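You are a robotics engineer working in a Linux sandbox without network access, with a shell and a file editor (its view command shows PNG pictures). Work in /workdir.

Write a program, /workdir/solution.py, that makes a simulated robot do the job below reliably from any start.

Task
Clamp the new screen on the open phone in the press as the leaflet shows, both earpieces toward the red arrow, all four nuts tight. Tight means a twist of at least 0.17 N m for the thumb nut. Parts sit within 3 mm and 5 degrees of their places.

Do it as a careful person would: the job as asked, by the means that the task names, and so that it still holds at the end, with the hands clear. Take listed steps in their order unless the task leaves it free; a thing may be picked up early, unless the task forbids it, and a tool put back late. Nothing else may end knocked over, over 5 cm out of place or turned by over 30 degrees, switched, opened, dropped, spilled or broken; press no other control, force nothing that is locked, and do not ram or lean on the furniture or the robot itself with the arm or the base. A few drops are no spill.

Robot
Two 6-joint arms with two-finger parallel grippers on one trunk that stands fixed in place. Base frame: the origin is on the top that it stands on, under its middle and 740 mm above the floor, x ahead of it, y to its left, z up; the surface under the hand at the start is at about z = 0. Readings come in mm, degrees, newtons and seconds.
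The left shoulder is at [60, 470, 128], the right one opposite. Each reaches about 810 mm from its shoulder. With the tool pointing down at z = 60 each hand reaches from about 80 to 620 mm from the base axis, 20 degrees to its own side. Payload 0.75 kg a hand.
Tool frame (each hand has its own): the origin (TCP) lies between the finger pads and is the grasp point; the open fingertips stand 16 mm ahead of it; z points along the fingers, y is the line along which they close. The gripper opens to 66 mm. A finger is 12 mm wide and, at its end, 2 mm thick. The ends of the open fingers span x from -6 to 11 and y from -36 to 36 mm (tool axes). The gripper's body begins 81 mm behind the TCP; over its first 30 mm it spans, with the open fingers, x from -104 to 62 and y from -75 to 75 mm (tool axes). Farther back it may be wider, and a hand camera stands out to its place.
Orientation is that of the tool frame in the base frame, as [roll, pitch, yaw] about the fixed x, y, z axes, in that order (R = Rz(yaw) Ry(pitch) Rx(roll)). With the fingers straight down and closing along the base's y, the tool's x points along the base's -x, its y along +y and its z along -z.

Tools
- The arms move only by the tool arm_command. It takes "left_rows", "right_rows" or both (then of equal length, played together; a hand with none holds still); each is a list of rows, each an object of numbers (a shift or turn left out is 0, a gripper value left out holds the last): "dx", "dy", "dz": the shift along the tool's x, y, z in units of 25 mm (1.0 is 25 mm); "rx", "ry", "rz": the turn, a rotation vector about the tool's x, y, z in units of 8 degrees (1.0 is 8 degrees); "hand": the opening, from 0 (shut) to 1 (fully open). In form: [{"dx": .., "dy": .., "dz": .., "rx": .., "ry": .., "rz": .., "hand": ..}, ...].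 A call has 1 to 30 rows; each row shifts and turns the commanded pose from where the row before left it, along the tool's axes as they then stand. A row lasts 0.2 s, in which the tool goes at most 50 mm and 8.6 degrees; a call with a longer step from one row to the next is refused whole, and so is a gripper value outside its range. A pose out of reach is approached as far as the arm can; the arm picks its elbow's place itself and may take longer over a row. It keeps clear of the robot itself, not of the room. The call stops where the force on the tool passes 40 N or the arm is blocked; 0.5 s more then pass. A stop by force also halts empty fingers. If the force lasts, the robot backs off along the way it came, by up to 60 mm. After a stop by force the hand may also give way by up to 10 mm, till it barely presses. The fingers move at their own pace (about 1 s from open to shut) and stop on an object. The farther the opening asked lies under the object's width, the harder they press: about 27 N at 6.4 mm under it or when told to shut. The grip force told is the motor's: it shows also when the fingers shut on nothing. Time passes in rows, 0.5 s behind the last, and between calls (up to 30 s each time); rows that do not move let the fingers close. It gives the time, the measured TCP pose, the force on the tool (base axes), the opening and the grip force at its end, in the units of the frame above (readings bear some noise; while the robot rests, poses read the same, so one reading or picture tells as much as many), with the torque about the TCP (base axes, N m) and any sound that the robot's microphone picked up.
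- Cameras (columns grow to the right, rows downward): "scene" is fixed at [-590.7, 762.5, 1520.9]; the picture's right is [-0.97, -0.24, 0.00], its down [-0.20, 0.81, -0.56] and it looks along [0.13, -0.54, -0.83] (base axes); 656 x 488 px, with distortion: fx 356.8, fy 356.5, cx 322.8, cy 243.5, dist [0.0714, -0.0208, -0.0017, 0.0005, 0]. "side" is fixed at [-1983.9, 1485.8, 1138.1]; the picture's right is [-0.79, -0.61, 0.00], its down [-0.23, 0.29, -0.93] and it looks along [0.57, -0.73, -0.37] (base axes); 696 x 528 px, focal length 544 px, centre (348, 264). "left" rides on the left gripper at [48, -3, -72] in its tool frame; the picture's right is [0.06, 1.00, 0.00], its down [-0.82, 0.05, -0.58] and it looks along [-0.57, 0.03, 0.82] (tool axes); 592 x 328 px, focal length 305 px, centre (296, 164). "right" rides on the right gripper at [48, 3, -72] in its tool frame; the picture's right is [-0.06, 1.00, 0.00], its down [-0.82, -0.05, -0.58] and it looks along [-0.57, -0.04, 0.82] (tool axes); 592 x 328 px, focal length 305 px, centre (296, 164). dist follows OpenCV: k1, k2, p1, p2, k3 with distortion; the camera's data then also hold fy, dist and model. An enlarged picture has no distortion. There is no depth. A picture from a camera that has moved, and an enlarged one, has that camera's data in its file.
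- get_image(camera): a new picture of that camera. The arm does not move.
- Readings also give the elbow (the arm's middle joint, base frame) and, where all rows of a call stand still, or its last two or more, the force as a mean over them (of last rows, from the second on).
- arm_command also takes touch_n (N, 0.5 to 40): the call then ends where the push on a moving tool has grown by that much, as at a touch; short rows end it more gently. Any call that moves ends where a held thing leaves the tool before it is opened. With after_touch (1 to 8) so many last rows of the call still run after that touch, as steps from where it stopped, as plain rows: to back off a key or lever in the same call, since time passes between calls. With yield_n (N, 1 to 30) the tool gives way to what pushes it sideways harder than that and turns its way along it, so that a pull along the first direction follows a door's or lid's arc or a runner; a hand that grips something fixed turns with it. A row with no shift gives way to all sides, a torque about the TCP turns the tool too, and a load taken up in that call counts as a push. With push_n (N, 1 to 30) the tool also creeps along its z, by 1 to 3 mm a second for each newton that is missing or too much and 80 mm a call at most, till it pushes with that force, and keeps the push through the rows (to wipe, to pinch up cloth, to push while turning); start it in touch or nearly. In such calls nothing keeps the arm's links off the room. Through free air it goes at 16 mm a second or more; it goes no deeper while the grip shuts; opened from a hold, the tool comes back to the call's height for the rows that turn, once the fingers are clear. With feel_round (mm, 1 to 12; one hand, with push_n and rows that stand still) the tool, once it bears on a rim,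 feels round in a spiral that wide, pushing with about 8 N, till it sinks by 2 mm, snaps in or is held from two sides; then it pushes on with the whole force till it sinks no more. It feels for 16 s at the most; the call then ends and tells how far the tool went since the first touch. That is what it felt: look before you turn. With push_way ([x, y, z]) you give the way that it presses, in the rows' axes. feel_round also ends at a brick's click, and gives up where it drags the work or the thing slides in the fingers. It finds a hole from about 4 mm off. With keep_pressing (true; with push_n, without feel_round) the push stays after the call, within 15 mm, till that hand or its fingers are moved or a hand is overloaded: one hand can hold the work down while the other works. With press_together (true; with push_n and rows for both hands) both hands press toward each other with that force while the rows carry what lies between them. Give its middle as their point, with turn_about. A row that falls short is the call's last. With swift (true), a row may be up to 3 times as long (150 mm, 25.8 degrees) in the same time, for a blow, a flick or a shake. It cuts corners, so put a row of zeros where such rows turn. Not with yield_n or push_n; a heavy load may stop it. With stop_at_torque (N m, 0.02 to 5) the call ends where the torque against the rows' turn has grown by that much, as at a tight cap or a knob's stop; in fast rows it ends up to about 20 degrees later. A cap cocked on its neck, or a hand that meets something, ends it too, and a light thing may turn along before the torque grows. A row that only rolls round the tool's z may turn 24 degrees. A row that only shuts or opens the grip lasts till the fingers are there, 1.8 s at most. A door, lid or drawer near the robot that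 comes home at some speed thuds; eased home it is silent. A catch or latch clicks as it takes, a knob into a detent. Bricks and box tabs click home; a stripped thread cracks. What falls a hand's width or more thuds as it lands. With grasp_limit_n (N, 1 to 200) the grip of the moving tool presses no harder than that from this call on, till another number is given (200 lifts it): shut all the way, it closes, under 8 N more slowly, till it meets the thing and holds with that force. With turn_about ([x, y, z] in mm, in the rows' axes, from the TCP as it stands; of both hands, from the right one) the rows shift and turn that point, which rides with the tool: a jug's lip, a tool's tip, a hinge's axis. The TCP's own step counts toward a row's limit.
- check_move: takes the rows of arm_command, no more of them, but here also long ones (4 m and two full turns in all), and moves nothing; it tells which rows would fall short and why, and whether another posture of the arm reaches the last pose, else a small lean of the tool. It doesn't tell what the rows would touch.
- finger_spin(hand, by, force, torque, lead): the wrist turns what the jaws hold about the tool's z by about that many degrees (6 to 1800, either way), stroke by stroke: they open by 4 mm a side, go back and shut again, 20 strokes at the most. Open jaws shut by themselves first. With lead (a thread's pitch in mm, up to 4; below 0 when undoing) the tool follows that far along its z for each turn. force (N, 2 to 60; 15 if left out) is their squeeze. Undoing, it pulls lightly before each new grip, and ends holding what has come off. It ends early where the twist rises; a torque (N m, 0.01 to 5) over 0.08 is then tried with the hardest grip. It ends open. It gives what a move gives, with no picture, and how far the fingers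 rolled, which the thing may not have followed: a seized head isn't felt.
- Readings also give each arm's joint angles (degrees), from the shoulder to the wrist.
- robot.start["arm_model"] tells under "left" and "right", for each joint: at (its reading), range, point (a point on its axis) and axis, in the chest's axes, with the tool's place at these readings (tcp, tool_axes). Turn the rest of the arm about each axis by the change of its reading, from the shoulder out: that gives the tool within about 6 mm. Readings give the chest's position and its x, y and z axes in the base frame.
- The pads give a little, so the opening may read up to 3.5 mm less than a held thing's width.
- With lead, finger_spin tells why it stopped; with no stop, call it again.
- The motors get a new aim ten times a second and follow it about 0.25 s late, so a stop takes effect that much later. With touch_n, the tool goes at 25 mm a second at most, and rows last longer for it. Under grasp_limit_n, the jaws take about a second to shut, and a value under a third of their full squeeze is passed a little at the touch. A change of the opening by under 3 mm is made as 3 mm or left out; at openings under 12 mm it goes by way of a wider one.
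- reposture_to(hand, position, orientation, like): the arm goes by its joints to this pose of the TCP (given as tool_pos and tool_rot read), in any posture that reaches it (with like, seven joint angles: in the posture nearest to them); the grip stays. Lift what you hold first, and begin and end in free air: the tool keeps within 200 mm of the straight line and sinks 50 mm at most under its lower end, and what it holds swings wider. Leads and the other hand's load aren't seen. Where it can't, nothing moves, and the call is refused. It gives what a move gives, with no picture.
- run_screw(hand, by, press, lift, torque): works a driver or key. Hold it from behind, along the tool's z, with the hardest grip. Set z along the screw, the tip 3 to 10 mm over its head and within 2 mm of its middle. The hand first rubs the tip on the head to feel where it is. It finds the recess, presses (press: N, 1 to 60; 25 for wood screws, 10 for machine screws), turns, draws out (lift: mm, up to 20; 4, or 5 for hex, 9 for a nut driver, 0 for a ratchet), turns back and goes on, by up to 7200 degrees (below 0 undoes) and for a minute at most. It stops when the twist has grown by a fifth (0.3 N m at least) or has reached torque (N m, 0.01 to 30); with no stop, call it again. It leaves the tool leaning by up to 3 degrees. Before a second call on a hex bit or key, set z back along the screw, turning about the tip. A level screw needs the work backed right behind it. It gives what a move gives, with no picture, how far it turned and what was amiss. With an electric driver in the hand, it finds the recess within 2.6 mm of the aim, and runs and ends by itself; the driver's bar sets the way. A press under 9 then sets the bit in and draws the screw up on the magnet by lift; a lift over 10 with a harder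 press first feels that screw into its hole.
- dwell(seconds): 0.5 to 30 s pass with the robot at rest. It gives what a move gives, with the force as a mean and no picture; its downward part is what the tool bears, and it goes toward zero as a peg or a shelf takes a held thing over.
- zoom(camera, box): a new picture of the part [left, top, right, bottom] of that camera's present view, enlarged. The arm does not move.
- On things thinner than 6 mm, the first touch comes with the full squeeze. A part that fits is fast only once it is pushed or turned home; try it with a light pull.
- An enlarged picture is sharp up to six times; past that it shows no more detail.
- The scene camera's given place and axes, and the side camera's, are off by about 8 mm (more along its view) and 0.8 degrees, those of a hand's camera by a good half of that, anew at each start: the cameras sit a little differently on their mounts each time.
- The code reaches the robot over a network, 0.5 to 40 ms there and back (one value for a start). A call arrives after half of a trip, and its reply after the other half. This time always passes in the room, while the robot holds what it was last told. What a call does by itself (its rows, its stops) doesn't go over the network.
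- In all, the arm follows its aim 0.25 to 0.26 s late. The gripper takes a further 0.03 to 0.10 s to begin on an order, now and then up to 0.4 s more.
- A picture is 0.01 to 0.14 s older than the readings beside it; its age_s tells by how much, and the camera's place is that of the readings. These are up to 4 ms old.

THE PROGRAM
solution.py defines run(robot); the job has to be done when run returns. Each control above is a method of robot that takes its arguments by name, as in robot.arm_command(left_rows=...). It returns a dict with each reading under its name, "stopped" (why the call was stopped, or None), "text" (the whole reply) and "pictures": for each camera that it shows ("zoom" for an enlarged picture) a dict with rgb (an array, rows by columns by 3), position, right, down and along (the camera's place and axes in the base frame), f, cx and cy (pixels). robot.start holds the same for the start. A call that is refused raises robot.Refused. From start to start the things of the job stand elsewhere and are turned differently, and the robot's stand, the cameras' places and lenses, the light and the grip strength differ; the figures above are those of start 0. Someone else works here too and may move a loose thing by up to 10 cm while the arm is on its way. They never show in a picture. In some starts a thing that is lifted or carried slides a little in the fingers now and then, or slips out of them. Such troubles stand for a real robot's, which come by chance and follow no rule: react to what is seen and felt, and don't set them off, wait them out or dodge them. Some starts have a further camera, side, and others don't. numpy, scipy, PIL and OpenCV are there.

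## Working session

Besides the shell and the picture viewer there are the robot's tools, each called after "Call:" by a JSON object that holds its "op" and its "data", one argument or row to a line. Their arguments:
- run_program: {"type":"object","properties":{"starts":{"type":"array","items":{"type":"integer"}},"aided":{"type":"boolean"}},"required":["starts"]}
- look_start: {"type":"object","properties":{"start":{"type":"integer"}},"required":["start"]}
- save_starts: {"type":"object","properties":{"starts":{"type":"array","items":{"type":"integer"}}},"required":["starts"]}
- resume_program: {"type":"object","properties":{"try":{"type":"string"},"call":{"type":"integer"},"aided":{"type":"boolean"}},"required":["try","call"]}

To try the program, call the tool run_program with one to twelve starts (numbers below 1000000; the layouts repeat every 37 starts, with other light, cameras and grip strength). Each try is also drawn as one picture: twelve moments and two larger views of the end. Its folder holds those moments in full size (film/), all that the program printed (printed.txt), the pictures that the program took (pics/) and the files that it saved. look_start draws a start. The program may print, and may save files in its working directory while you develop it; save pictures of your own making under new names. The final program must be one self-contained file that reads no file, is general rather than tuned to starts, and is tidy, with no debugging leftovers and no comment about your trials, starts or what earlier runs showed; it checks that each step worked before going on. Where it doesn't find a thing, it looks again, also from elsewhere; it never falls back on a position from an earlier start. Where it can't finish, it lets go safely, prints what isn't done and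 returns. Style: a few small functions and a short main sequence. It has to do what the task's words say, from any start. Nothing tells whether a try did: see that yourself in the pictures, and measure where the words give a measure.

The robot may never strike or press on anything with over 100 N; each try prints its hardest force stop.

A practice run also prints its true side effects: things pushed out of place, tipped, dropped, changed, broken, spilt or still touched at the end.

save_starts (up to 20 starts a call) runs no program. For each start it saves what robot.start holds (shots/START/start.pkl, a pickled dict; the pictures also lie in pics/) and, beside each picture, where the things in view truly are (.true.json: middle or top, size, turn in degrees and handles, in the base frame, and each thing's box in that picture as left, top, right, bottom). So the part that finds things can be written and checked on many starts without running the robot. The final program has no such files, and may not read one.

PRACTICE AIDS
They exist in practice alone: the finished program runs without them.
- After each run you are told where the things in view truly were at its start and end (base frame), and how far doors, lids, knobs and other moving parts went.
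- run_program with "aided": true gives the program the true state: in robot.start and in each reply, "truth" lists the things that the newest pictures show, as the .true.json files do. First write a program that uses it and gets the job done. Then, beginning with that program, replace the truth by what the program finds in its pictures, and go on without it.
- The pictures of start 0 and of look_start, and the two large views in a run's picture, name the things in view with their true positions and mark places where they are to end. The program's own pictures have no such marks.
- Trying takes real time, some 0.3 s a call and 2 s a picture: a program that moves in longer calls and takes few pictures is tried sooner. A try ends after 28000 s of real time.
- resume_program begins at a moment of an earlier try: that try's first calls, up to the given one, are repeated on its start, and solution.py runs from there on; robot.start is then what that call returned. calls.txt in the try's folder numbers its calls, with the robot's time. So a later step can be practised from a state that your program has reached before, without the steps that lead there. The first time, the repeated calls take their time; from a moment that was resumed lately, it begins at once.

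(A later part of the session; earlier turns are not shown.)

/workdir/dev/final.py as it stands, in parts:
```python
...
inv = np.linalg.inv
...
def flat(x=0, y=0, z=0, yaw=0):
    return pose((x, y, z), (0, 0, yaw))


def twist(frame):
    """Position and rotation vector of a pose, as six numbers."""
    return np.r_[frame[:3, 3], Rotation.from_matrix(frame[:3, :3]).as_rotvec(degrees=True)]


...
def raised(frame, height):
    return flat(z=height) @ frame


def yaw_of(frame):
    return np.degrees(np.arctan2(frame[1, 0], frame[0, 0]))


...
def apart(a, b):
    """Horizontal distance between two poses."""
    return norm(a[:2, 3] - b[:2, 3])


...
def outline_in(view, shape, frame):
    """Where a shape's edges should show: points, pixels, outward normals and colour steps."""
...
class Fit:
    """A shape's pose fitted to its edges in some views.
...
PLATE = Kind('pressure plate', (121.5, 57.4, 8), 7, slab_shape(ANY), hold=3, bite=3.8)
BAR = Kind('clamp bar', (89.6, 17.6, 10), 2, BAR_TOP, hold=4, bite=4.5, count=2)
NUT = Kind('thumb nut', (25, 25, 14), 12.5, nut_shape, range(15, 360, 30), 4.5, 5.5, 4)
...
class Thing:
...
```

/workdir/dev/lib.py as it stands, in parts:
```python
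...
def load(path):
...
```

View /tmp/m1.png

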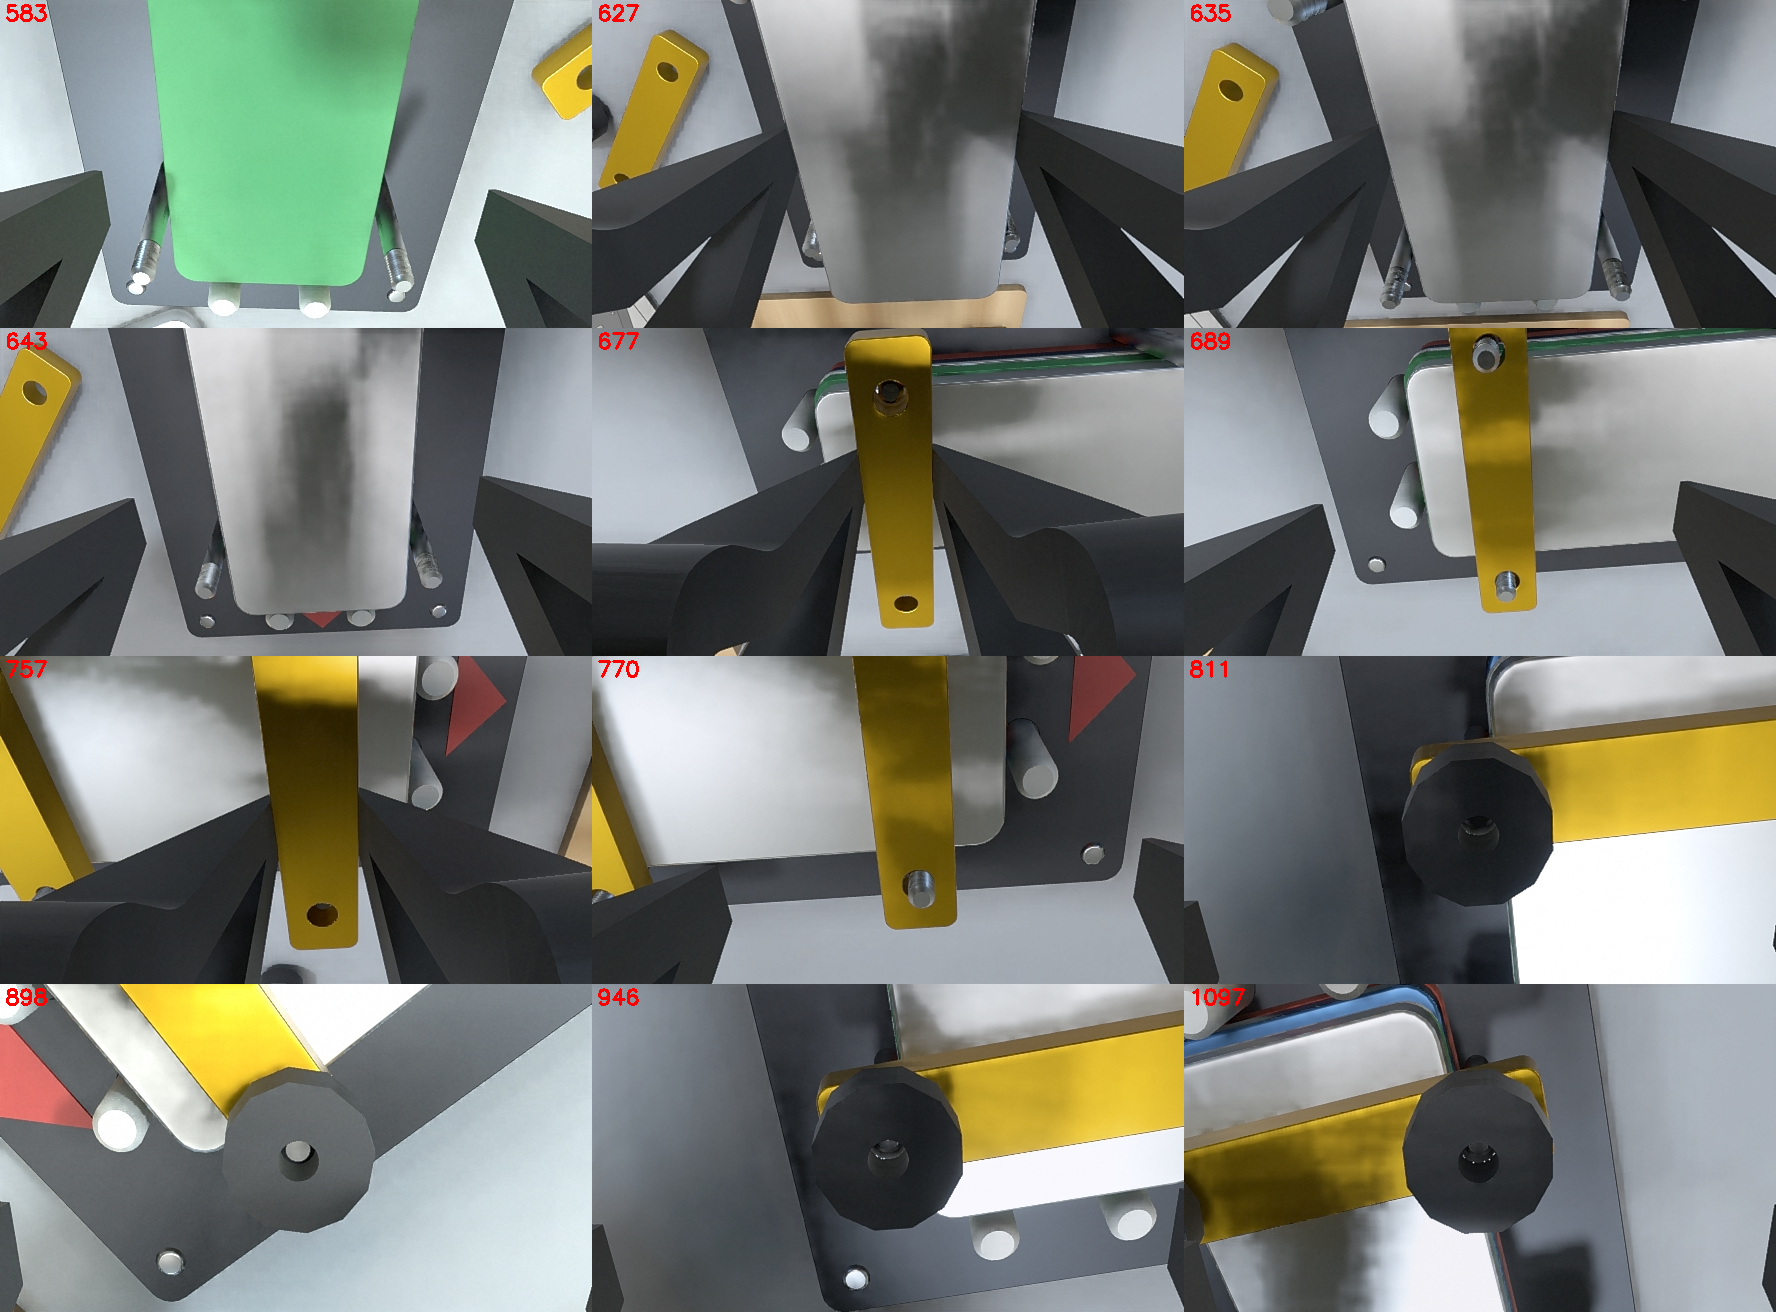

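View /tmp/m2.png

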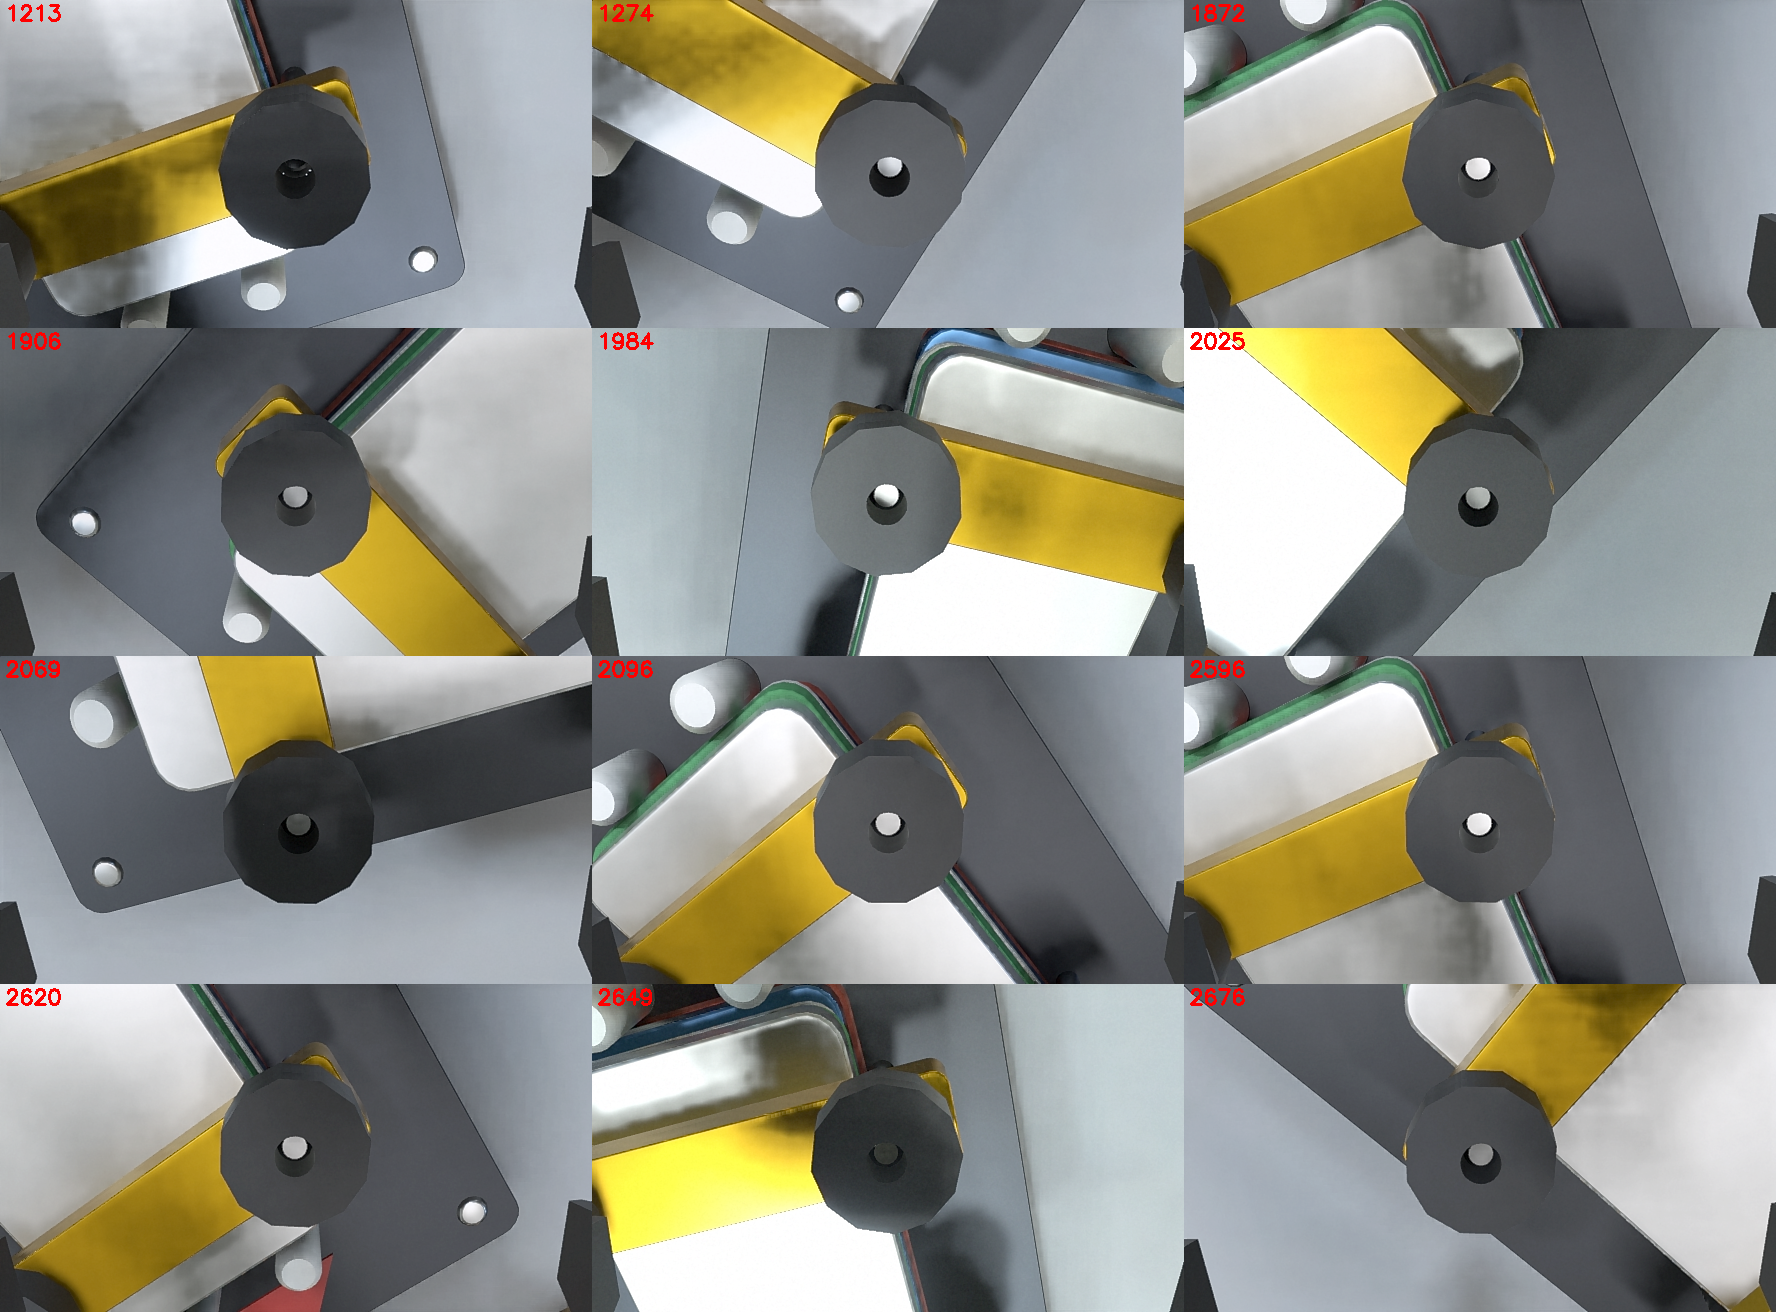

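```bash
cd /workdir/dev; cat src/11_debug.py; cat m1.py; grep -n "PLATE =\|PIN =\|BAR =\|PAD =\|SCREEN =\|^HOLES\|^STUDS\|^PIN_\|^STUD_" -A1 src/*.py | head -50; cat lib.py | head -60; sed -n 1,80p src/50_world.py
```

```text
import pickle, time
_OUT = []
def log(*a):
    if not _OUT: _OUT.append(open('out.txt', 'w')); np.set_printoptions(precision=2, suppress=True, linewidth=220)
    print(*a, file=_OUT[0], flush=True)
def tail(reply): return ' | '.join(l for l in reply['text'].split('\n') if not l.startswith(('left_', 'right_', 'chest', 'clock')))[:500]
DATA, TRACE = [], []
def pack(v): return dict(side=v.arm.side, q=v.q, opening=v.opening, rgb=v.rgb.round().astype(np.uint8), f=v.f, cx=v.centre[0], cy=v.centre[1])
KEEP = {}
def names(things): return [(o.kind.name, o.kind.size, o.kind.radius, o.pose) for o in things]

def odd(arm, reply):
    lines = [l for l in reply['text'].split('\n') if l.strip() and not l.startswith(('left_', 'right_', 'chest', 'clock')) and 'joints allow' not in l]
    if lines and not reply['stopped']: log('TEXT', ' | '.join(lines)[:200], reply['clock'])
    force = norm(reply[arm.side + '_contact_force'])
    if force > 30: log('FORCE %.0f' % force, arm.q.round(), reply['clock'])
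from lib import *
run=sys.argv[1]
D,A,un=load('../runs/%s/log.pkl'%run)
print(D.keys())
for i,d in enumerate(D['data']):
    print(i,d[0],d[1],np.round(d[3][:3,3],1) if hasattr(d[3],'shape') else '')
src/15_shapes.py:14:HOLES = [(y, x) for y in (66.8, -66.8) for x in (14.5, -14.5)]
src/15_shapes.py:15:STUDS = [(y, x) for y in (38.3, -38.3) for x in (32.8, -32.8)]
src/15_shapes.py-16-SCREWS = [(y, x) for y in (90, -90) for x in (50, -50)]
--
src/16_parts.py:50:PIN_FLAT = arc((0, 0, 0), 3.62, 16)
src/16_parts.py-51-
--
src/50_world.py:19:PIN = Kind('guide pin', (10, 10, 44), 5, pin_shape(42), ROUND, 12, 10, 4)
src/50_world.py-20-BED = Kind('bed', (121.5, 57.4, 8), 7, slab_shape(RED), hold=3, bite=3.8)
--
src/50_world.py:22:SCREEN = Kind('screen', (121.5, 57.4, 2.6), 7, slab_shape(ANY, marks=SCREEN_MARKS), [0], 1.5, 3)
src/50_world.py:23:PAD = Kind('pad', (121.5, 57.4, 8), 7, slab_shape(GREEN), hold=3, bite=3.8)
src/50_world.py:24:PLATE = Kind('pressure plate', (121.5, 57.4, 8), 7, slab_shape(ANY), hold=3, bite=3.8)
src/50_world.py:25:BAR = Kind('clamp bar', (89.6, 17.6, 10), 2, BAR_TOP, hold=4, bite=4.5, count=2)
src/50_world.py-26-NUT = Kind('thumb nut', (25, 25, 14), 12.5, nut_shape, range(15, 360, 30), 4.5, 5.5, 4)
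import glob,pickle,os,sys,time
_d=os.path.dirname(os.path.abspath(__file__))
for _f in sorted(glob.glob(_d+'/src/*.py')): exec(compile(open(_f).read(),_f,'exec'))
np.set_printoptions(precision=2,suppress=True,linewidth=200)
def draw(view,shape,frame,scale=2,im=None,col=(0,255,0),gamma=.7):
    if im is None: im=cv2.resize(((view.rgb[...,::-1]/255)**gamma*255).astype(np.uint8),None,fx=scale,fy=scale,interpolation=cv2.INTER_CUBIC)
    if shape is None: return im
    p,uv,n,t=outline_in(view,shape,frame)
    if len(p):
        s,ok=find_edges(view,uv,n,t,2)
        for a,b,c in zip(uv,s,ok): cv2.circle(im,tuple((a*scale-.5).round().astype(int).tolist()),1,col if c and abs(b)<.9 else (0,0,255),-1)
    return im
def sheet(ims,cols,path):
    h=max(i.shape[0] for i in ims);w=max(i.shape[1] for i in ims)
    ims=[cv2.copyMakeBorder(i,0,h-i.shape[0],0,w-i.shape[1],0) for i in ims]
    ims=ims+[np.zeros_like(ims[0])]*(-len(ims)%cols)
    cv2.imwrite(path,np.vstack([np.hstack(ims[i:i+cols]) for i in range(0,len(ims),cols)]))
def rd(r,h):
    t=np.eye(4);t[:3,3]=r[h+'_tool_pos'];t[:3,:3]=Rotation.from_euler('xyz',r[h+'_tool_rot'],degrees=True).as_matrix();return t
class FakeRobot:
    def __init__(s,start): s.start=start
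def load(path):
    D=pickle.load(open(path,'rb'));r=FakeRobot(D['start']);A={}
    for s in('left','right'):
        a=A[s]=Arm(r,s)
        if 'cal' in D: a.offsets,a.mount,b=D['cal'][s];a.base=pose(b) if len(b)==3 else b
    def un(p,at=None):
        if p is None:return None
        a=A[p['side']];a.q=p['q'];a.opening=p['opening'];v=View(a,p)
        return v if at is None else View(a,p,FINEST_SCALE*norm(at-v.pose[:3,3])/p['f'])
    return D,A,un


# ---------------------------------------------------------------- things and the room they take

class Kind:
    """A kind of thing: its size, its looks, and how it is gripped."""

    def __init__(self, name, size, radius, shape=None, turns=(0, 180), hold=0, bite=0, count=1):
        self.name, self.size, self.radius, self.shape, self.count = name, np.array(size, float), radius, shape, count
        self.turns = np.array([flat(yaw=turn) for turn in turns])  # the turns that leave it the same
        self.hold, self.bite = hold, bite  # depth of the grip's middle, and how far the fingertips go past it

    def lying(self, roll=0, yaw=0):
        """The pose of one that is rolled over this far, with its middle at the origin."""
        return flat(yaw=yaw) @ pose(turn=(roll, 0, 0)) @ flat(z=self.size[2] / 2)


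ROUND = range(0, 360, 30)
PIN = Kind('guide pin', (10, 10, 44), 5, pin_shape(42), ROUND, 12, 10, 4)
BED = Kind('bed', (121.5, 57.4, 8), 7, slab_shape(RED), hold=3, bite=3.8)
PHONE = Kind('phone', (121.5, 57.4, 8), 7, slab_shape(BLUE, marks=PHONE_MARKS), [0], 3, 3.8)
SCREEN = Kind('screen', (121.5, 57.4, 2.6), 7, slab_shape(ANY, marks=SCREEN_MARKS), [0], 1.5, 3)
PAD = Kind('pad', (121.5, 57.4, 8), 7, slab_shape(GREEN), hold=3, bite=3.8)
PLATE = Kind('pressure plate', (121.5, 57.4, 8), 7, slab_shape(ANY), hold=3, bite=3.8)
BAR = Kind('clamp bar', (89.6, 17.6, 10), 2, BAR_TOP, hold=4, bite=4.5, count=2)
NUT = Kind('thumb nut', (25, 25, 14), 12.5, nut_shape, range(15, 360, 30), 4.5, 5.5, 4)
PARTS = [BED, PHONE, SCREEN, PAD, BAR, PLATE, NUT, PIN]
PRESS = Kind('press', (200, 120, PRESS_TOP), 6.5, press_shape, [0])
STUD = Kind('stud', (6, 6, STUD_HEIGHT), 3)
RACK = Kind('rack', (150, 80, 14), 4, face(oblong(150, 80, 4, 4, WOOD)))
TRAY = Kind('tray', (230, 220, 6), 4, face(oblong(230, 220, 4, 6, WOOD)))
LEAFLET = Kind('leaflet', (432, 328, 160), 0, LEAFLET_FOOT)  # with its stand, and some room at its sides
LEAFLET_SLOPE = pose((0, 0, 10), (54, 0, 0)) @ flat(y=LEAFLET.size[1] / 2)  # from its foot to its middle
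WALL = Kind('wall', (4000, 100, 1000), 0)
WALL_BEHIND = flat(0, 197 + WALL.size[1] / 2, WALL.size[2])  # from the foot of the leaflet, whose stand backs on to it
TRAY_RESTS = 14  # the parts lie on blocks of this height
RACK_HOLES = [(x, y, 34) for y in (20, -20) for x in (57, 19, -19, -57)]
TABLE = Kind('table', (4000, 4000, 100), 0)


class Thing:
    def __init__(self, kind, frame):
        self.kind, self.pose, self.seated, self.handed_over = kind, frame, False, False

    def distance(self, points):
        """How far points are outside the thing (below zero: inside)."""
        half, radius = self.kind.size / 2, self.kind.radius
        beyond = abs(apply(inv(self.pose), points) + half * UP) - half + [radius, radius, 0]
        beside = norm(np.maximum(beyond[..., :2], 0), axis=-1) + np.minimum(beyond[..., :2].max(-1), 0) - radius
        above = beyond[..., 2]
        return np.hypot(np.maximum(beside, 0), np.maximum(above, 0)) + np.minimum(np.maximum(beside, above), 0)

    @property
    def middle(self):
        return apply(self.pose, -self.kind.size[2] / 2 * UP)

    @property
    def top(self):
        return self.middle[2] + abs(self.pose[2, :3]) @ self.kind.size / 2

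    def points(self, margin=0):
        """Points on and in the thing, grown by a margin."""
        half, radius = self.kind.size / 2, self.kind.radius
        points = lattice(-half - margin, half + margin, 9)
        corners = points[:, :2] - np.clip(points[:, :2], radius - half[:2], half[:2] - radius)
        points[:, :2] -= unit(corners) * np.maximum(norm(corners, axis=1, keepdims=True) - radius - margin, 0)
        return apply(self.pose, points - half * UP)


def lattice(low, high, pitch):
    axes = [np.linspace(a, b, 1 + (b > a) + int((b - a) / pitch)) for a, b in zip(low, high)]
    return np.stack(np.meshgrid(*axes), -1).reshape(-1, 3)


def post(x, y, radius, height):
    return Thing(Kind('post', (2 * radius, 2 * radius, height), radius), flat(x, y, height))


TIP, PAD_MIDDLE = 16.4, 1.5
FINGER_SECTIONS = np.array([[-81, -40, 35, 42], [-45, -24, 28, 24], [-20, -9, 18, 13], [TIP, -5, 9, 2.5]])  # z, x, x, y
```

```bash
cd /workdir/dev; cat > m2.py <<'E'
from lib import *
def go(run):
    D,A,un=load('../runs/%s/log.pkl'%run)
    data=[d for d in D['data'] if d[0] in('refit','hold')]
    ip=max(i for i,d in enumerate(data) if d[1]=='pressure plate')
    place=data[ip][2]; out=[]
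    pr=place if abs(yaw_of(place)-90)<45 else place@flat(yaw=180)
    for i,d in enumerate(data):
        if i<ip-2: continue
        v=un(d[5][-1])
        if apart(d[3],pr)>75: continue
        if d[1]=='pressure plate':
            out.append('P%s %.1f'%(d[0][0],twist(inv(pr)@d[3])[0])); continue
        z=-0.0
        others=[Thing(BAR,pr@flat(x,0,10,90)) for x in (38.3,-38.3)]
        if d[1]=='thumb nut':
            if d[0]=='hold' or d[3][2,3]-pr[2,3]>32: continue
            others+= [Thing(NUT,d[3])]
        else: others=[Thing(BAR,d[3])]
        v.blockers=others
        g=raised(pr,-.5)
        f=Fit(PLATE.shape,g,[v],(2,.7,.3,.2,.2,.5))
        pts=outline_in(v,PLATE.shape,f.pose)[0]
        ends=(abs(pts[:,0])>59.5).sum()
        if ends<4: continue
        e=twist(inv(pr)@f.pose); o=twist(inv(pr)@d[3])
        ref=o[0]-np.sign(o[0])*38.3
        out.append('%s%s %.1f(%.1f|%.1f)'%('B' if d[1]=='clamp bar' else 'N',d[0][0]+('+' if o[0]>0 else '-'),e[0],ref,f.match))
    print(run,' '.join(out[:24]),flush=True)
import multiprocessing as mp
runs=[os.path.basename(p) for p in sorted(glob.glob('../runs/034_*')+glob.glob('../runs/032_*'))]
def safe(r):
    try: go(r)
    except Exception as e: print(r,'ERR',repr(e))
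with mp.Pool(4) as p: p.map(safe,runs)
E
nproc; timeout 200 python3 m2.py | sort
```

```text
2
032_start37 Ph -0.1 Ph 1.0 Pr 1.6 Bh- 1.1(-0.4|1.0) Bh- 1.1(-0.2|1.0) Br- 1.3(0.6|1.0) Bh+ 1.1(-0.4|0.8) Bh+ 1.2(-0.7|0.8) Br+ 1.4(0.4|0.8) Nr- 1.5(-0.1|0.9) Nr- 1.2(-0.1|1.0) Nr+ 0.7(-0.5|1.0) Nr+ 0.7(-0.5|1.0) Nr- 1.4(0.1|0.9) Nr- 1.4(0.1|0.9) Nr- 0.4(0.3|1.0) Nr+ -0.0(-0.3|0.9) Nr+ 0.2(-0.2|0.8) Nr- 0.3(0.3|1.0) Nr- 0.7(0.2|1.0) Nr+ 0.1(-0.4|0.9) Nr+ -0.1(-0.5|1.0) Nr+ -0.5(-0.6|1.0) Nr+ -0.0(-0.5|0.9)
032_start38 Ph -0.5 Ph 0.9 Pr 1.1 Bh- 2.0(3.2|0.9) Bh- 1.7(-0.4|0.0) Br- 2.1(1.0|1.0) Bh+ 2.1(0.8|0.8) Bh+ 2.3(-0.3|0.9) Br+ 2.2(-0.2|0.9) Nr+ 1.7(-0.1|0.8) Nr+ 1.5(-0.3|0.9) Nr- 1.9(0.3|1.0) Nr- 1.8(0.1|1.0) Nr+ 1.9(0.1|1.0) Nr+ 1.5(-0.4|1.0) Nr- 2.2(0.6|0.9) Nr- 2.2(0.5|0.9) Nr- 1.5(0.3|0.8) Nr- 1.5(1.2|0.9) Nr- 1.4(0.3|0.9) Nr+ 0.9(-0.4|0.6) Nr+ 0.8(-0.3|1.0) Nr+ 0.9(-0.2|0.8) Nr- 1.6(0.5|0.9)
032_start48 Ph -0.4 Ph 0.6 Pr 1.6 Bh- 1.8(-1.3|0.0) Bh- 1.8(-0.5|1.0) Br- 2.3(1.4|1.0) Bh+ 1.6(0.6|0.8) Bh+ 1.5(0.2|0.9) Br+ 1.8(0.8|0.8) Nr+ 1.6(-0.2|0.9) Nr- 2.3(0.5|1.0) Nr- 1.9(0.1|1.0) Nr+ 1.7(0.1|1.0) Nr- 2.3(0.4|0.9) Nr- 2.1(0.4|0.9) Nr- 1.0(0.6|0.8) Nr+ 0.3(-0.3|1.0) Nr+ 0.4(-0.1|0.9) Nr- 0.9(0.4|1.0) Nr+ 0.6(-0.1|0.8) Nr+ 0.7(-0.0|0.8) Nr- 0.8(0.3|1.0) Nr+ 0.5(-0.3|0.9) Nr+ 0.5(-0.3|0.8)
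032_start49 Ph 0.3 Ph 0.3 Pr 2.7 Bh- 2.3(-0.2|0.9) Bh- 1.9(0.1|1.0) Br- 2.0(0.6|0.9) Bh+ 2.2(0.1|0.7) Bh+ 2.1(-0.3|0.9) Br+ 2.2(0.2|1.0) Nr- 2.5(0.3|0.9) Nr- 2.5(0.4|0.9) Nr+ 2.1(-0.2|1.0) Nr- 2.4(0.2|0.9) Nr- 2.1(0.1|0.7) Nr+ 1.6(-0.5|0.9) Nr+ 2.0(-0.2|1.0) Nr- 2.2(0.6|1.0) Nr+ 1.5(-0.5|0.7) Nr+ 1.2(-0.4|1.0) Nr+ 1.1(-0.7|1.0) Nr- 1.9(0.5|1.0) Nr+ 1.5(-0.1|1.0) Nr+ 2.9(-0.4|0.9) Nr- -2.7(0.7|0.7)
032_start58 Pr -0.8 Bh- -1.2(0.7|0.9) Bh- -0.6(1.8|0.9) Br- -0.5(1.5|0.9) Bh+ -0.2(0.7|0.7) Bh+ -0.6(1.6|0.9) Br+ -0.4(2.3|0.8) Nr+ -0.8(1.4|1.0) Nr- -0.5(2.2|0.8) Nr- -0.7(2.0|0.9) Nr+ -0.3(2.4|1.0) Nr+ -0.9(1.8|0.9) Nr- -0.5(2.3|1.0) Nr- -0.1(2.3|0.9) Nr+ -1.1(1.5|1.0) Nr+ -0.9(2.2|0.8) Nr- -0.3(1.9|0.8) Nr+ -1.2(1.4|1.0) Nr+ -1.0(2.2|1.0) Nr- -0.6(2.2|0.9) Nr- -0.2(2.2|0.8) Nr+ -1.2(1.2|0.8) Nr- -0.8(1.9|1.0) Nr+ -1.3(1.6|1.0)
032_start59 Ph 0.5 Ph 0.4 Pr 1.7 Bh- 1.5(0.5|0.0) Br- 1.8(1.2|0.9) Bh+ 2.0(0.8|0.7) Bh+ 2.0(0.5|0.9) Br+ 2.0(0.5|0.9) Nr- 2.4(0.6|0.9) Nr- 2.2(0.4|1.0) Nr- 2.6(0.8|0.9) Nr- 2.4(0.5|0.9) Nr+ 1.9(-0.1|1.0) Nr+ 1.5(-0.4|0.8) Nr+ 1.8(-0.2|1.0) Nr- 2.0(0.3|0.9) Nr- 2.5(0.3|1.0) Nr+ 1.5(-0.4|1.0) Nr- 2.3(0.1|1.0) Nr- 2.2(0.3|0.9) Nr- 1.8(0.2|0.9) Nr+ 1.9(-0.1|1.0) Nr+ 1.7(-0.2|0.9) Nr+ 1.4(-0.5|1.0)
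032_start61 Ph -0.1 Ph 0.5 Pr 1.2 Bh- 1.4(-0.9|0.0) Bh- 1.5(0.2|0.0) Br- -0.4(-0.3|1.0) Bh+ -0.6(-2.0|0.8) Bh+ -0.6(-0.1|0.8) Br+ -0.7(-0.7|0.9) Nr- -0.4(0.6|0.9) Nr- -0.6(0.4|1.0) Nr- -0.5(0.5|0.7) Nr- -0.8(0.2|0.9) Nr+ -1.4(-0.6|1.0) Nr+ -1.4(-0.5|0.8) Nr+ -1.1(-0.3|0.8) Nr+ -1.2(-0.5|1.0) Nr- -0.7(0.4|1.0) Nr- -0.6(0.4|1.0) Nr+ -1.3(-0.3|1.0) Nr- -0.7(0.3|1.0) Nr- -1.0(0.2|1.0) Nr- -0.9(0.2|1.0) Nr+ 1.2(-0.2|0.7)
032_start63 Ph -1.2 Ph -0.7 Pr 0.5 Bh- 0.4(0.4|1.0) Bh- 0.4(-0.0|0.9) Bh- 0.4(1.2|1.0) Bh- 0.4(0.9|1.0) Br- 0.6(0.8|1.0) Bh+ 0.4(-2.3|0.7) Bh+ 0.8(0.3|0.9) Br+ 0.7(0.6|1.0) Nr- 0.8(0.2|0.9) Nr- 0.9(0.2|1.0) Nr- 0.7(0.1|0.9) Nr- 0.8(0.3|0.9) Nr+ 0.4(-0.2|1.0) Nr+ 0.2(-0.4|1.0) Nr+ 0.1(-0.5|1.0) Nr+ 0.5(-0.4|1.0) Nr- -0.3(0.1|1.0) Nr- 0.3(0.3|0.9) Nr+ -0.7(-0.5|1.0) Nr+ -0.6(-0.4|0.7) Nr- 0.1(0.1|0.9)
032_start64 Ph 0.5 Ph 0.3 Pr 1.6 Bh- 1.7(-1.3|1.0) Bh- 1.5(-0.6|0.9) Br- 1.6(0.9|1.0) Bh+ 1.8(0.8|0.8) Bh+ 1.8(0.3|0.8) Br+ 1.6(0.5|0.9) Nr- 1.5(0.3|0.9) Nr- 1.6(0.3|1.0) Nr+ 1.4(-0.2|0.8) Nr+ 1.1(-0.4|1.0) Nr+ 1.2(-0.2|1.0) Nr+ 1.0(-0.3|0.9) Nr- 1.6(0.3|0.9) Nr- 1.7(0.4|1.0) Nr- 0.2(0.4|1.0) Nr+ 0.0(-0.3|0.9) Nr- 0.4(0.6|0.9) Nr+ -0.3(-0.2|1.0) Nr+ -0.4(-0.3|0.9) Nr- 0.1(0.3|1.0) Nr+ -0.3(-0.3|1.0)
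032_start70 Ph -0.3 Ph 0.0 Pr 1.4 Bh+ 1.2(-1.3|0.9) Bh+ 1.2(2.1|0.9) Bh+ 1.4(2.2|0.9) Bh+ 1.1(1.0|0.9) Bh+ 1.3(1.5|1.0) Bh+ 1.3(0.0|0.9) Bh+ 1.3(3.3|0.9) Bh+ 1.3(4.5|0.9) Bh+ 1.3(1.6|0.9) Bh+ 1.2(2.6|1.0) Bh+ 1.3(3.5|0.9) Bh+ 1.1(-1.1|1.0) Bh- 1.3(-4.0|1.0) Bh- 1.4(-0.5|0.9) Br- 2.3(0.9|1.0) Bh+ 2.6(0.2|0.0) Br+ 1.9(-0.8|0.9) Nr- 1.4(-0.1|0.9) Nr- 1.6(0.0|1.0) Nr- 1.4(-0.2|0.8) Nr- 1.6(0.1|1.0)
032_start72 Ph 0.2 Ph 0.6 Pr 1.8 Bh- 1.6(-1.7|1.0) Bh- 1.2(0.0|0.0) Br- 1.4(0.8|0.8) Bh+ 1.5(0.7|0.0) Bh+ 1.9(0.3|0.0) Br+ 1.7(0.3|1.0) Nr- 2.2(0.7|0.9) Nr- 2.0(0.4|0.9) Nr- 1.9(0.2|0.7) Nr+ 1.9(-0.5|1.0) Nr+ 1.5(-0.2|0.6) Nr+ 1.3(-0.4|1.0) Nr- 1.2(0.4|1.0) Nr+ 0.6(-0.3|1.0) Nr- 1.3(0.3|0.9) Nr+ 0.7(-0.3|0.9) Nr- 1.5(0.4|1.0) Nr- 2.0(0.8|1.0) Nr+ 1.1(0.1|0.9)
032_start73 Ph -0.2 Ph 1.5 Pr 1.9 Bh+ 0.8(1.0|0.9) Bh+ 0.8(1.0|0.9) Br+ 0.8(-1.2|0.9) Bh- 0.8(0.2|0.9) Bh- 0.9(0.4|1.0) Br- 0.8(1.2|0.9) Nr- 1.0(0.3|0.8) Nr- 1.1(0.2|0.8) Nr- 1.4(0.4|0.9) Nr- 1.2(0.5|0.9) Nr+ 0.6(-0.2|0.7) Nr+ 0.9(0.0|0.9) Nr- 1.4(0.4|0.9) Nr- 1.6(0.5|0.8) Nr+ 0.7(-0.0|1.0) Nr+ 0.7(-0.4|0.7) Nr+ 0.6(-0.4|1.0) Nr- 1.3(0.4|1.0) Nr+ 0.7(-0.2|1.0) Nr+ 0.2(-0.5|1.0) Nr- 1.3(0.3|1.0)
034_start76 Ph 0.1 Ph 0.6 Pr 1.5 Bh- 1.0(-0.2|0.0) Bh- 1.1(0.0|0.0) Br- 1.2(0.4|1.0) Bh+ 1.1(-0.9|0.8) Bh+ 1.3(-0.2|0.9) Br+ 1.3(0.1|0.9) Nr- 1.3(0.4|1.0) Nr- 1.5(0.3|0.9) Nr- 1.4(0.3|1.0) Nr- 1.7(0.4|0.9) Nr+ 0.8(-0.4|0.8) Nr+ 0.7(-0.5|1.0) Nr+ 0.8(-0.3|1.0) Nr- -0.0(0.2|1.0) Nr+ -0.6(-0.5|1.0) Nr+ -0.3(-0.3|0.0) Nr- -0.1(0.2|0.9) Nr- 0.3(0.2|1.0) Nr+ -0.4(-0.2|0.9) Nr+ -0.5(-0.2|0.9) Nr- 0.2(0.2|0.9)
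034_start77 Ph 0.0 Ph -0.3 Pr -1.4 Bh- -0.4(0.6|1.0) Bh- -0.5(2.2|1.0) Br- -0.7(1.2|1.0) Bh+ -0.5(0.4|0.8) Bh+ -0.5(-0.8|0.8) Br+ -0.7(-1.0|0.9) Nr+ -1.0(-0.0|0.9) Nr+ -1.3(-0.3|1.0) Nr- -0.5(0.4|1.0) Nr- -0.9(0.1|1.0) Nr+ -1.2(-0.1|1.0) Nr- -0.6(0.6|0.9) Nr- -0.7(0.4|1.0) Nr- -0.6(0.2|0.9) Nr+ 0.7(-0.3|0.7) Nr+ -1.5(-0.3|1.0) Nr- -0.7(0.1|1.0) Nr- -0.6(0.2|0.9) Nr- -0.8(0.2|1.0) Nr+ -1.0(0.1|0.8) Nr+ -0.7(0.0|0.8)
034_start78 Ph -0.0 Ph -0.1 Pr 0.2 Bh- 1.1(-0.3|0.8) Bh- 1.1(-0.4|0.9) Br- 0.9(0.8|1.0) Bh+ 0.9(0.0|0.8) Bh+ 1.1(-0.9|0.9) Br+ 0.8(-0.9|0.9) Nr- 1.0(0.5|0.9) Nr- 0.7(0.1|0.8) Nr+ 0.4(-0.5|1.0) Nr+ 0.1(-0.6|1.0) Nr+ 0.2(-0.5|0.8) Nr+ 0.4(-0.4|1.0) Nr- -0.1(0.3|1.0) Nr+ -0.4(-0.1|0.9) Nr- -0.2(-0.1|1.0) Nr- -0.0(0.1|0.9) Nr+ -0.5(-0.3|0.8) Nr+ -0.8(-0.8|1.0) Nr- 0.3(0.3|0.9) Nr- 0.4(0.9|1.0) Nr- 0.2(0.2|0.9)
034_start79 Ph -1.3 Ph 0.4 Pr 0.5 Bh- 0.7(-0.8|1.0) Bh- 0.5(-0.6|1.0) Br- -1.4(-0.2|1.0) Bh+ -1.3(-0.8|0.8) Bh+ -1.3(0.2|0.8) Br+ -1.4(0.5|0.9) Nr+ -2.0(-0.4|0.9) Nr- -1.0(0.5|0.9) Nr- -0.8(0.7|1.0) Nr+ -2.1(-0.5|1.0) Nr- -1.3(0.3|0.8) Nr- -1.4(0.3|1.0) Nr- -1.6(0.5|1.0) Nr+ -2.1(0.1|1.0) Nr+ -2.4(-0.4|0.9) Nr+ -2.6(-0.2|0.9) Nr- -1.5(0.9|1.0) Nr+ -2.3(0.3|1.0) Nr- -2.2(0.3|1.0) Nr+ -2.6(-0.1|1.0) Nr+ -2.9(-0.5|0.6)
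034_start80 Ph 0.2 Ph 0.1 Pr 1.1 Bh- 0.4(0.2|0.9) Bh- 0.2(0.1|1.0) Br- 0.7(0.9|1.0) Bh+ 0.5(-1.5|0.5) Bh+ 0.7(-0.8|0.0) Br+ -2.1(-1.1|0.8) Nr+ -2.5(-0.2|0.9) Nr- -2.2(0.1|0.9) Nr- -2.4(-0.1|0.9) Nr+ -2.7(-0.5|0.9) Nr- -2.4(-0.1|0.9) Nr- -2.0(0.2|1.0) Nr- -1.9(0.0|0.9) Nr- -1.8(-0.1|0.9) Nr+ -1.7(-0.0|0.8) Nr- -1.2(0.3|0.9) Nr- -1.7(0.1|1.0) Nr+ -2.5(-0.8|1.0) Nr+ -2.3(-0.6|0.8) Nr- -1.6(0.0|1.0) Nr+ -2.6(-1.1|1.0)
034_start81 Ph 0.1 Ph 0.0 Pr -0.7 Bh- -0.1(0.1|0.0) Bh- 0.1(-0.3|0.0) Br- 0.3(0.7|1.0) Bh+ 0.2(1.0|0.0) Bh+ 0.5(-0.1|0.0) Br+ 0.2(-0.4|0.9) Nr- 0.0(0.2|1.0) Nr- 0.0(0.2|1.0) Nr+ -0.4(-0.4|0.9) Nr+ -0.5(-0.4|0.9) Nr+ -0.5(-0.5|1.0) Nr+ -0.2(-0.2|0.9) Nr- -0.0(0.2|0.9) Nr- -0.2(0.0|1.0) Nr- -0.4(0.2|0.9) Nr+ -1.1(-0.5|0.9) Nr- -0.2(0.5|0.0) Nr- -0.4(0.2|1.0) Nr- -0.4(0.2|1.0) Nr+ -1.0(-0.3|1.0) Nr+ -0.9(-0.4|0.9)
034_start82 Ph -0.4 Ph -0.1 Pr 1.7 Bh- 1.7(-0.0|1.0) Bh- 1.6(0.3|0.9) Br- 2.3(1.0|1.0) Bh+ 2.5(-0.4|0.8) Bh+ 2.3(0.5|0.9) Br+ 0.5(-0.8|0.9) Nr- -0.2(-0.1|1.0) Nr- -0.1(-0.1|1.0) Nr- 0.2(0.4|1.0) Nr- 0.1(0.2|1.0) Nr+ 0.1(0.1|0.9) Nr+ -0.5(-0.4|1.0) Nr- 0.2(0.5|1.0) Nr- 0.5(0.3|1.0) Nr+ 0.0(0.0|1.0) Nr+ -1.0(-0.3|0.8) Nr- 0.0(-0.0|0.9) Nr- 0.3(0.6|0.9) Nr- 0.7(0.4|1.0) Nr+ 0.4(0.7|0.8) Nr+ -0.2(-0.4|0.9)
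034_start83 Ph 0.5 Ph 0.2 Pr 0.7 Bh- 1.2(-0.8|0.0) Bh- 1.3(0.8|0.0) Br- 1.3(0.9|0.7) Bh+ 1.6(0.5|0.7) Bh+ 1.6(-0.0|0.8) Br+ 1.9(0.7|0.8) Nr+ 1.1(-0.2|1.0) Nr- 1.6(0.4|1.0) Nr- 1.6(0.2|0.9) Nr- 1.5(0.2|0.8) Nr- 1.4(0.1|0.9) Nr+ 1.2(-0.3|1.0) Nr+ 1.2(-0.2|1.0) Nr- 0.3(0.0|1.0) Nr+ -0.2(-0.1|1.0) Nr- 0.2(0.0|1.0) Nr+ -0.1(-0.3|1.0) Nr+ -0.1(-0.2|1.0) Nr- 0.2(0.3|1.0) Nr+ -0.4(-0.2|1.0) Nr+ 0.7(-0.1|0.8)
034_start84 Ph -0.2 Ph -0.1 Pr 1.4 Bh- 1.1(-1.3|1.0) Bh- 1.2(0.2|1.0) Br- 1.2(1.0|1.0) Bh+ 1.0(-0.4|0.8) Bh+ 1.0(-0.4|0.8) Br+ 1.5(0.4|0.8) Nr- 1.3(0.2|0.9) Nr- 1.2(0.1|1.0) Nr- 1.3(0.3|1.0) Nr- 1.6(0.4|1.0) Nr+ 0.8(-0.4|1.0) Nr- 0.7(0.2|0.9) Nr+ 0.2(-0.2|0.9) Nr+ 0.3(-0.1|1.0) Nr- 0.7(0.3|0.9) Nr+ 0.1(-0.5|1.0) Nr+ 0.0(-0.3|1.0) Nr- 0.8(0.4|0.9) Nr- 0.7(0.0|0.8) Nr+ 0.4(-0.1|0.9) Nr- 0.8(0.2|0.9)
034_start87 Ph -0.5 Ph 0.5 Pr 1.7 Bh- 1.2(-0.3|1.0) Bh- 1.2(-0.8|1.0) Br- 1.1(0.4|1.0) Bh+ 1.1(-2.0|0.7) Bh+ 1.1(-0.9|0.8) Br+ 1.3(0.2|0.8) Nr- 1.2(0.3|0.9) Nr- 1.2(0.0|0.9) Nr- 1.5(0.3|1.0) Nr- 1.3(0.2|1.0) Nr+ 0.8(-0.3|0.9) Nr+ 0.7(-0.3|1.0) Nr- 0.1(0.4|1.0) Nr+ -0.3(-0.2|1.0) Nr- -0.5(-0.2|0.9) Nr- 0.0(0.2|1.0) Nr+ -0.5(-0.5|1.0) Nr- 0.3(0.0|0.9) Nr- 0.1(0.2|1.0) Nr- 0.3(0.2|1.0) Nr+ -0.4(-0.3|0.9)
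034_start88 Ph -0.6 Ph 0.5 Pr 1.4 Bh+ 1.5(2.6|0.0) Bh+ 1.6(-0.3|0.0) Br+ 1.6(-0.6|1.0) Bh- 1.1(-0.6|0.0) Br- 1.6(1.2|0.9) Nr+ 1.1(-0.1|1.0) Nr+ 0.8(-0.4|0.8) Nr+ 0.9(-0.4|0.9) Nr- 1.6(0.4|1.0) Nr- 1.4(0.3|0.8) Nr- 1.6(0.5|0.9) Nr- 1.7(0.4|0.8) Nr- 1.4(0.2|1.0) Nr+ 1.0(-0.3|1.0) Nr- 1.4(0.3|0.8) Nr+ 0.4(-0.4|0.9) Nr+ 0.8(-0.3|1.0) Nr- 1.3(0.2|0.9) Nr+ 0.9(-0.2|0.8) Nr+ 0.9(-0.3|0.7) Nr- 1.4(0.3|1.0)
034_start89 Ph -0.5 Ph 0.7 Pr 1.6 Bh- 0.7(-1.0|0.8) Bh- 0.8(0.3|0.0) Br- 1.3(1.1|0.9) Bh+ 1.5(0.2|0.8) Bh+ 1.4(-0.5|0.9) Br+ 1.5(0.3|1.0) Nr+ 0.9(-0.4|1.0) Nr- 1.4(0.3|0.9) Nr- 1.5(0.3|1.0) Nr+ 1.1(-0.3|1.0) Nr- 1.4(0.3|0.8) Nr- 1.4(0.2|1.0) Nr- 0.5(0.4|0.9) Nr+ -0.1(-0.4|0.9) Nr+ -0.2(-0.3|0.8) Nr- 0.3(0.4|1.0) Nr+ -0.0(-0.2|0.9) Nr+ -0.2(-0.3|1.0) Nr- 0.4(0.3|1.0) Nr+ -0.3(-0.5|0.7) Nr+ -0.4(-0.4|1.0)
```

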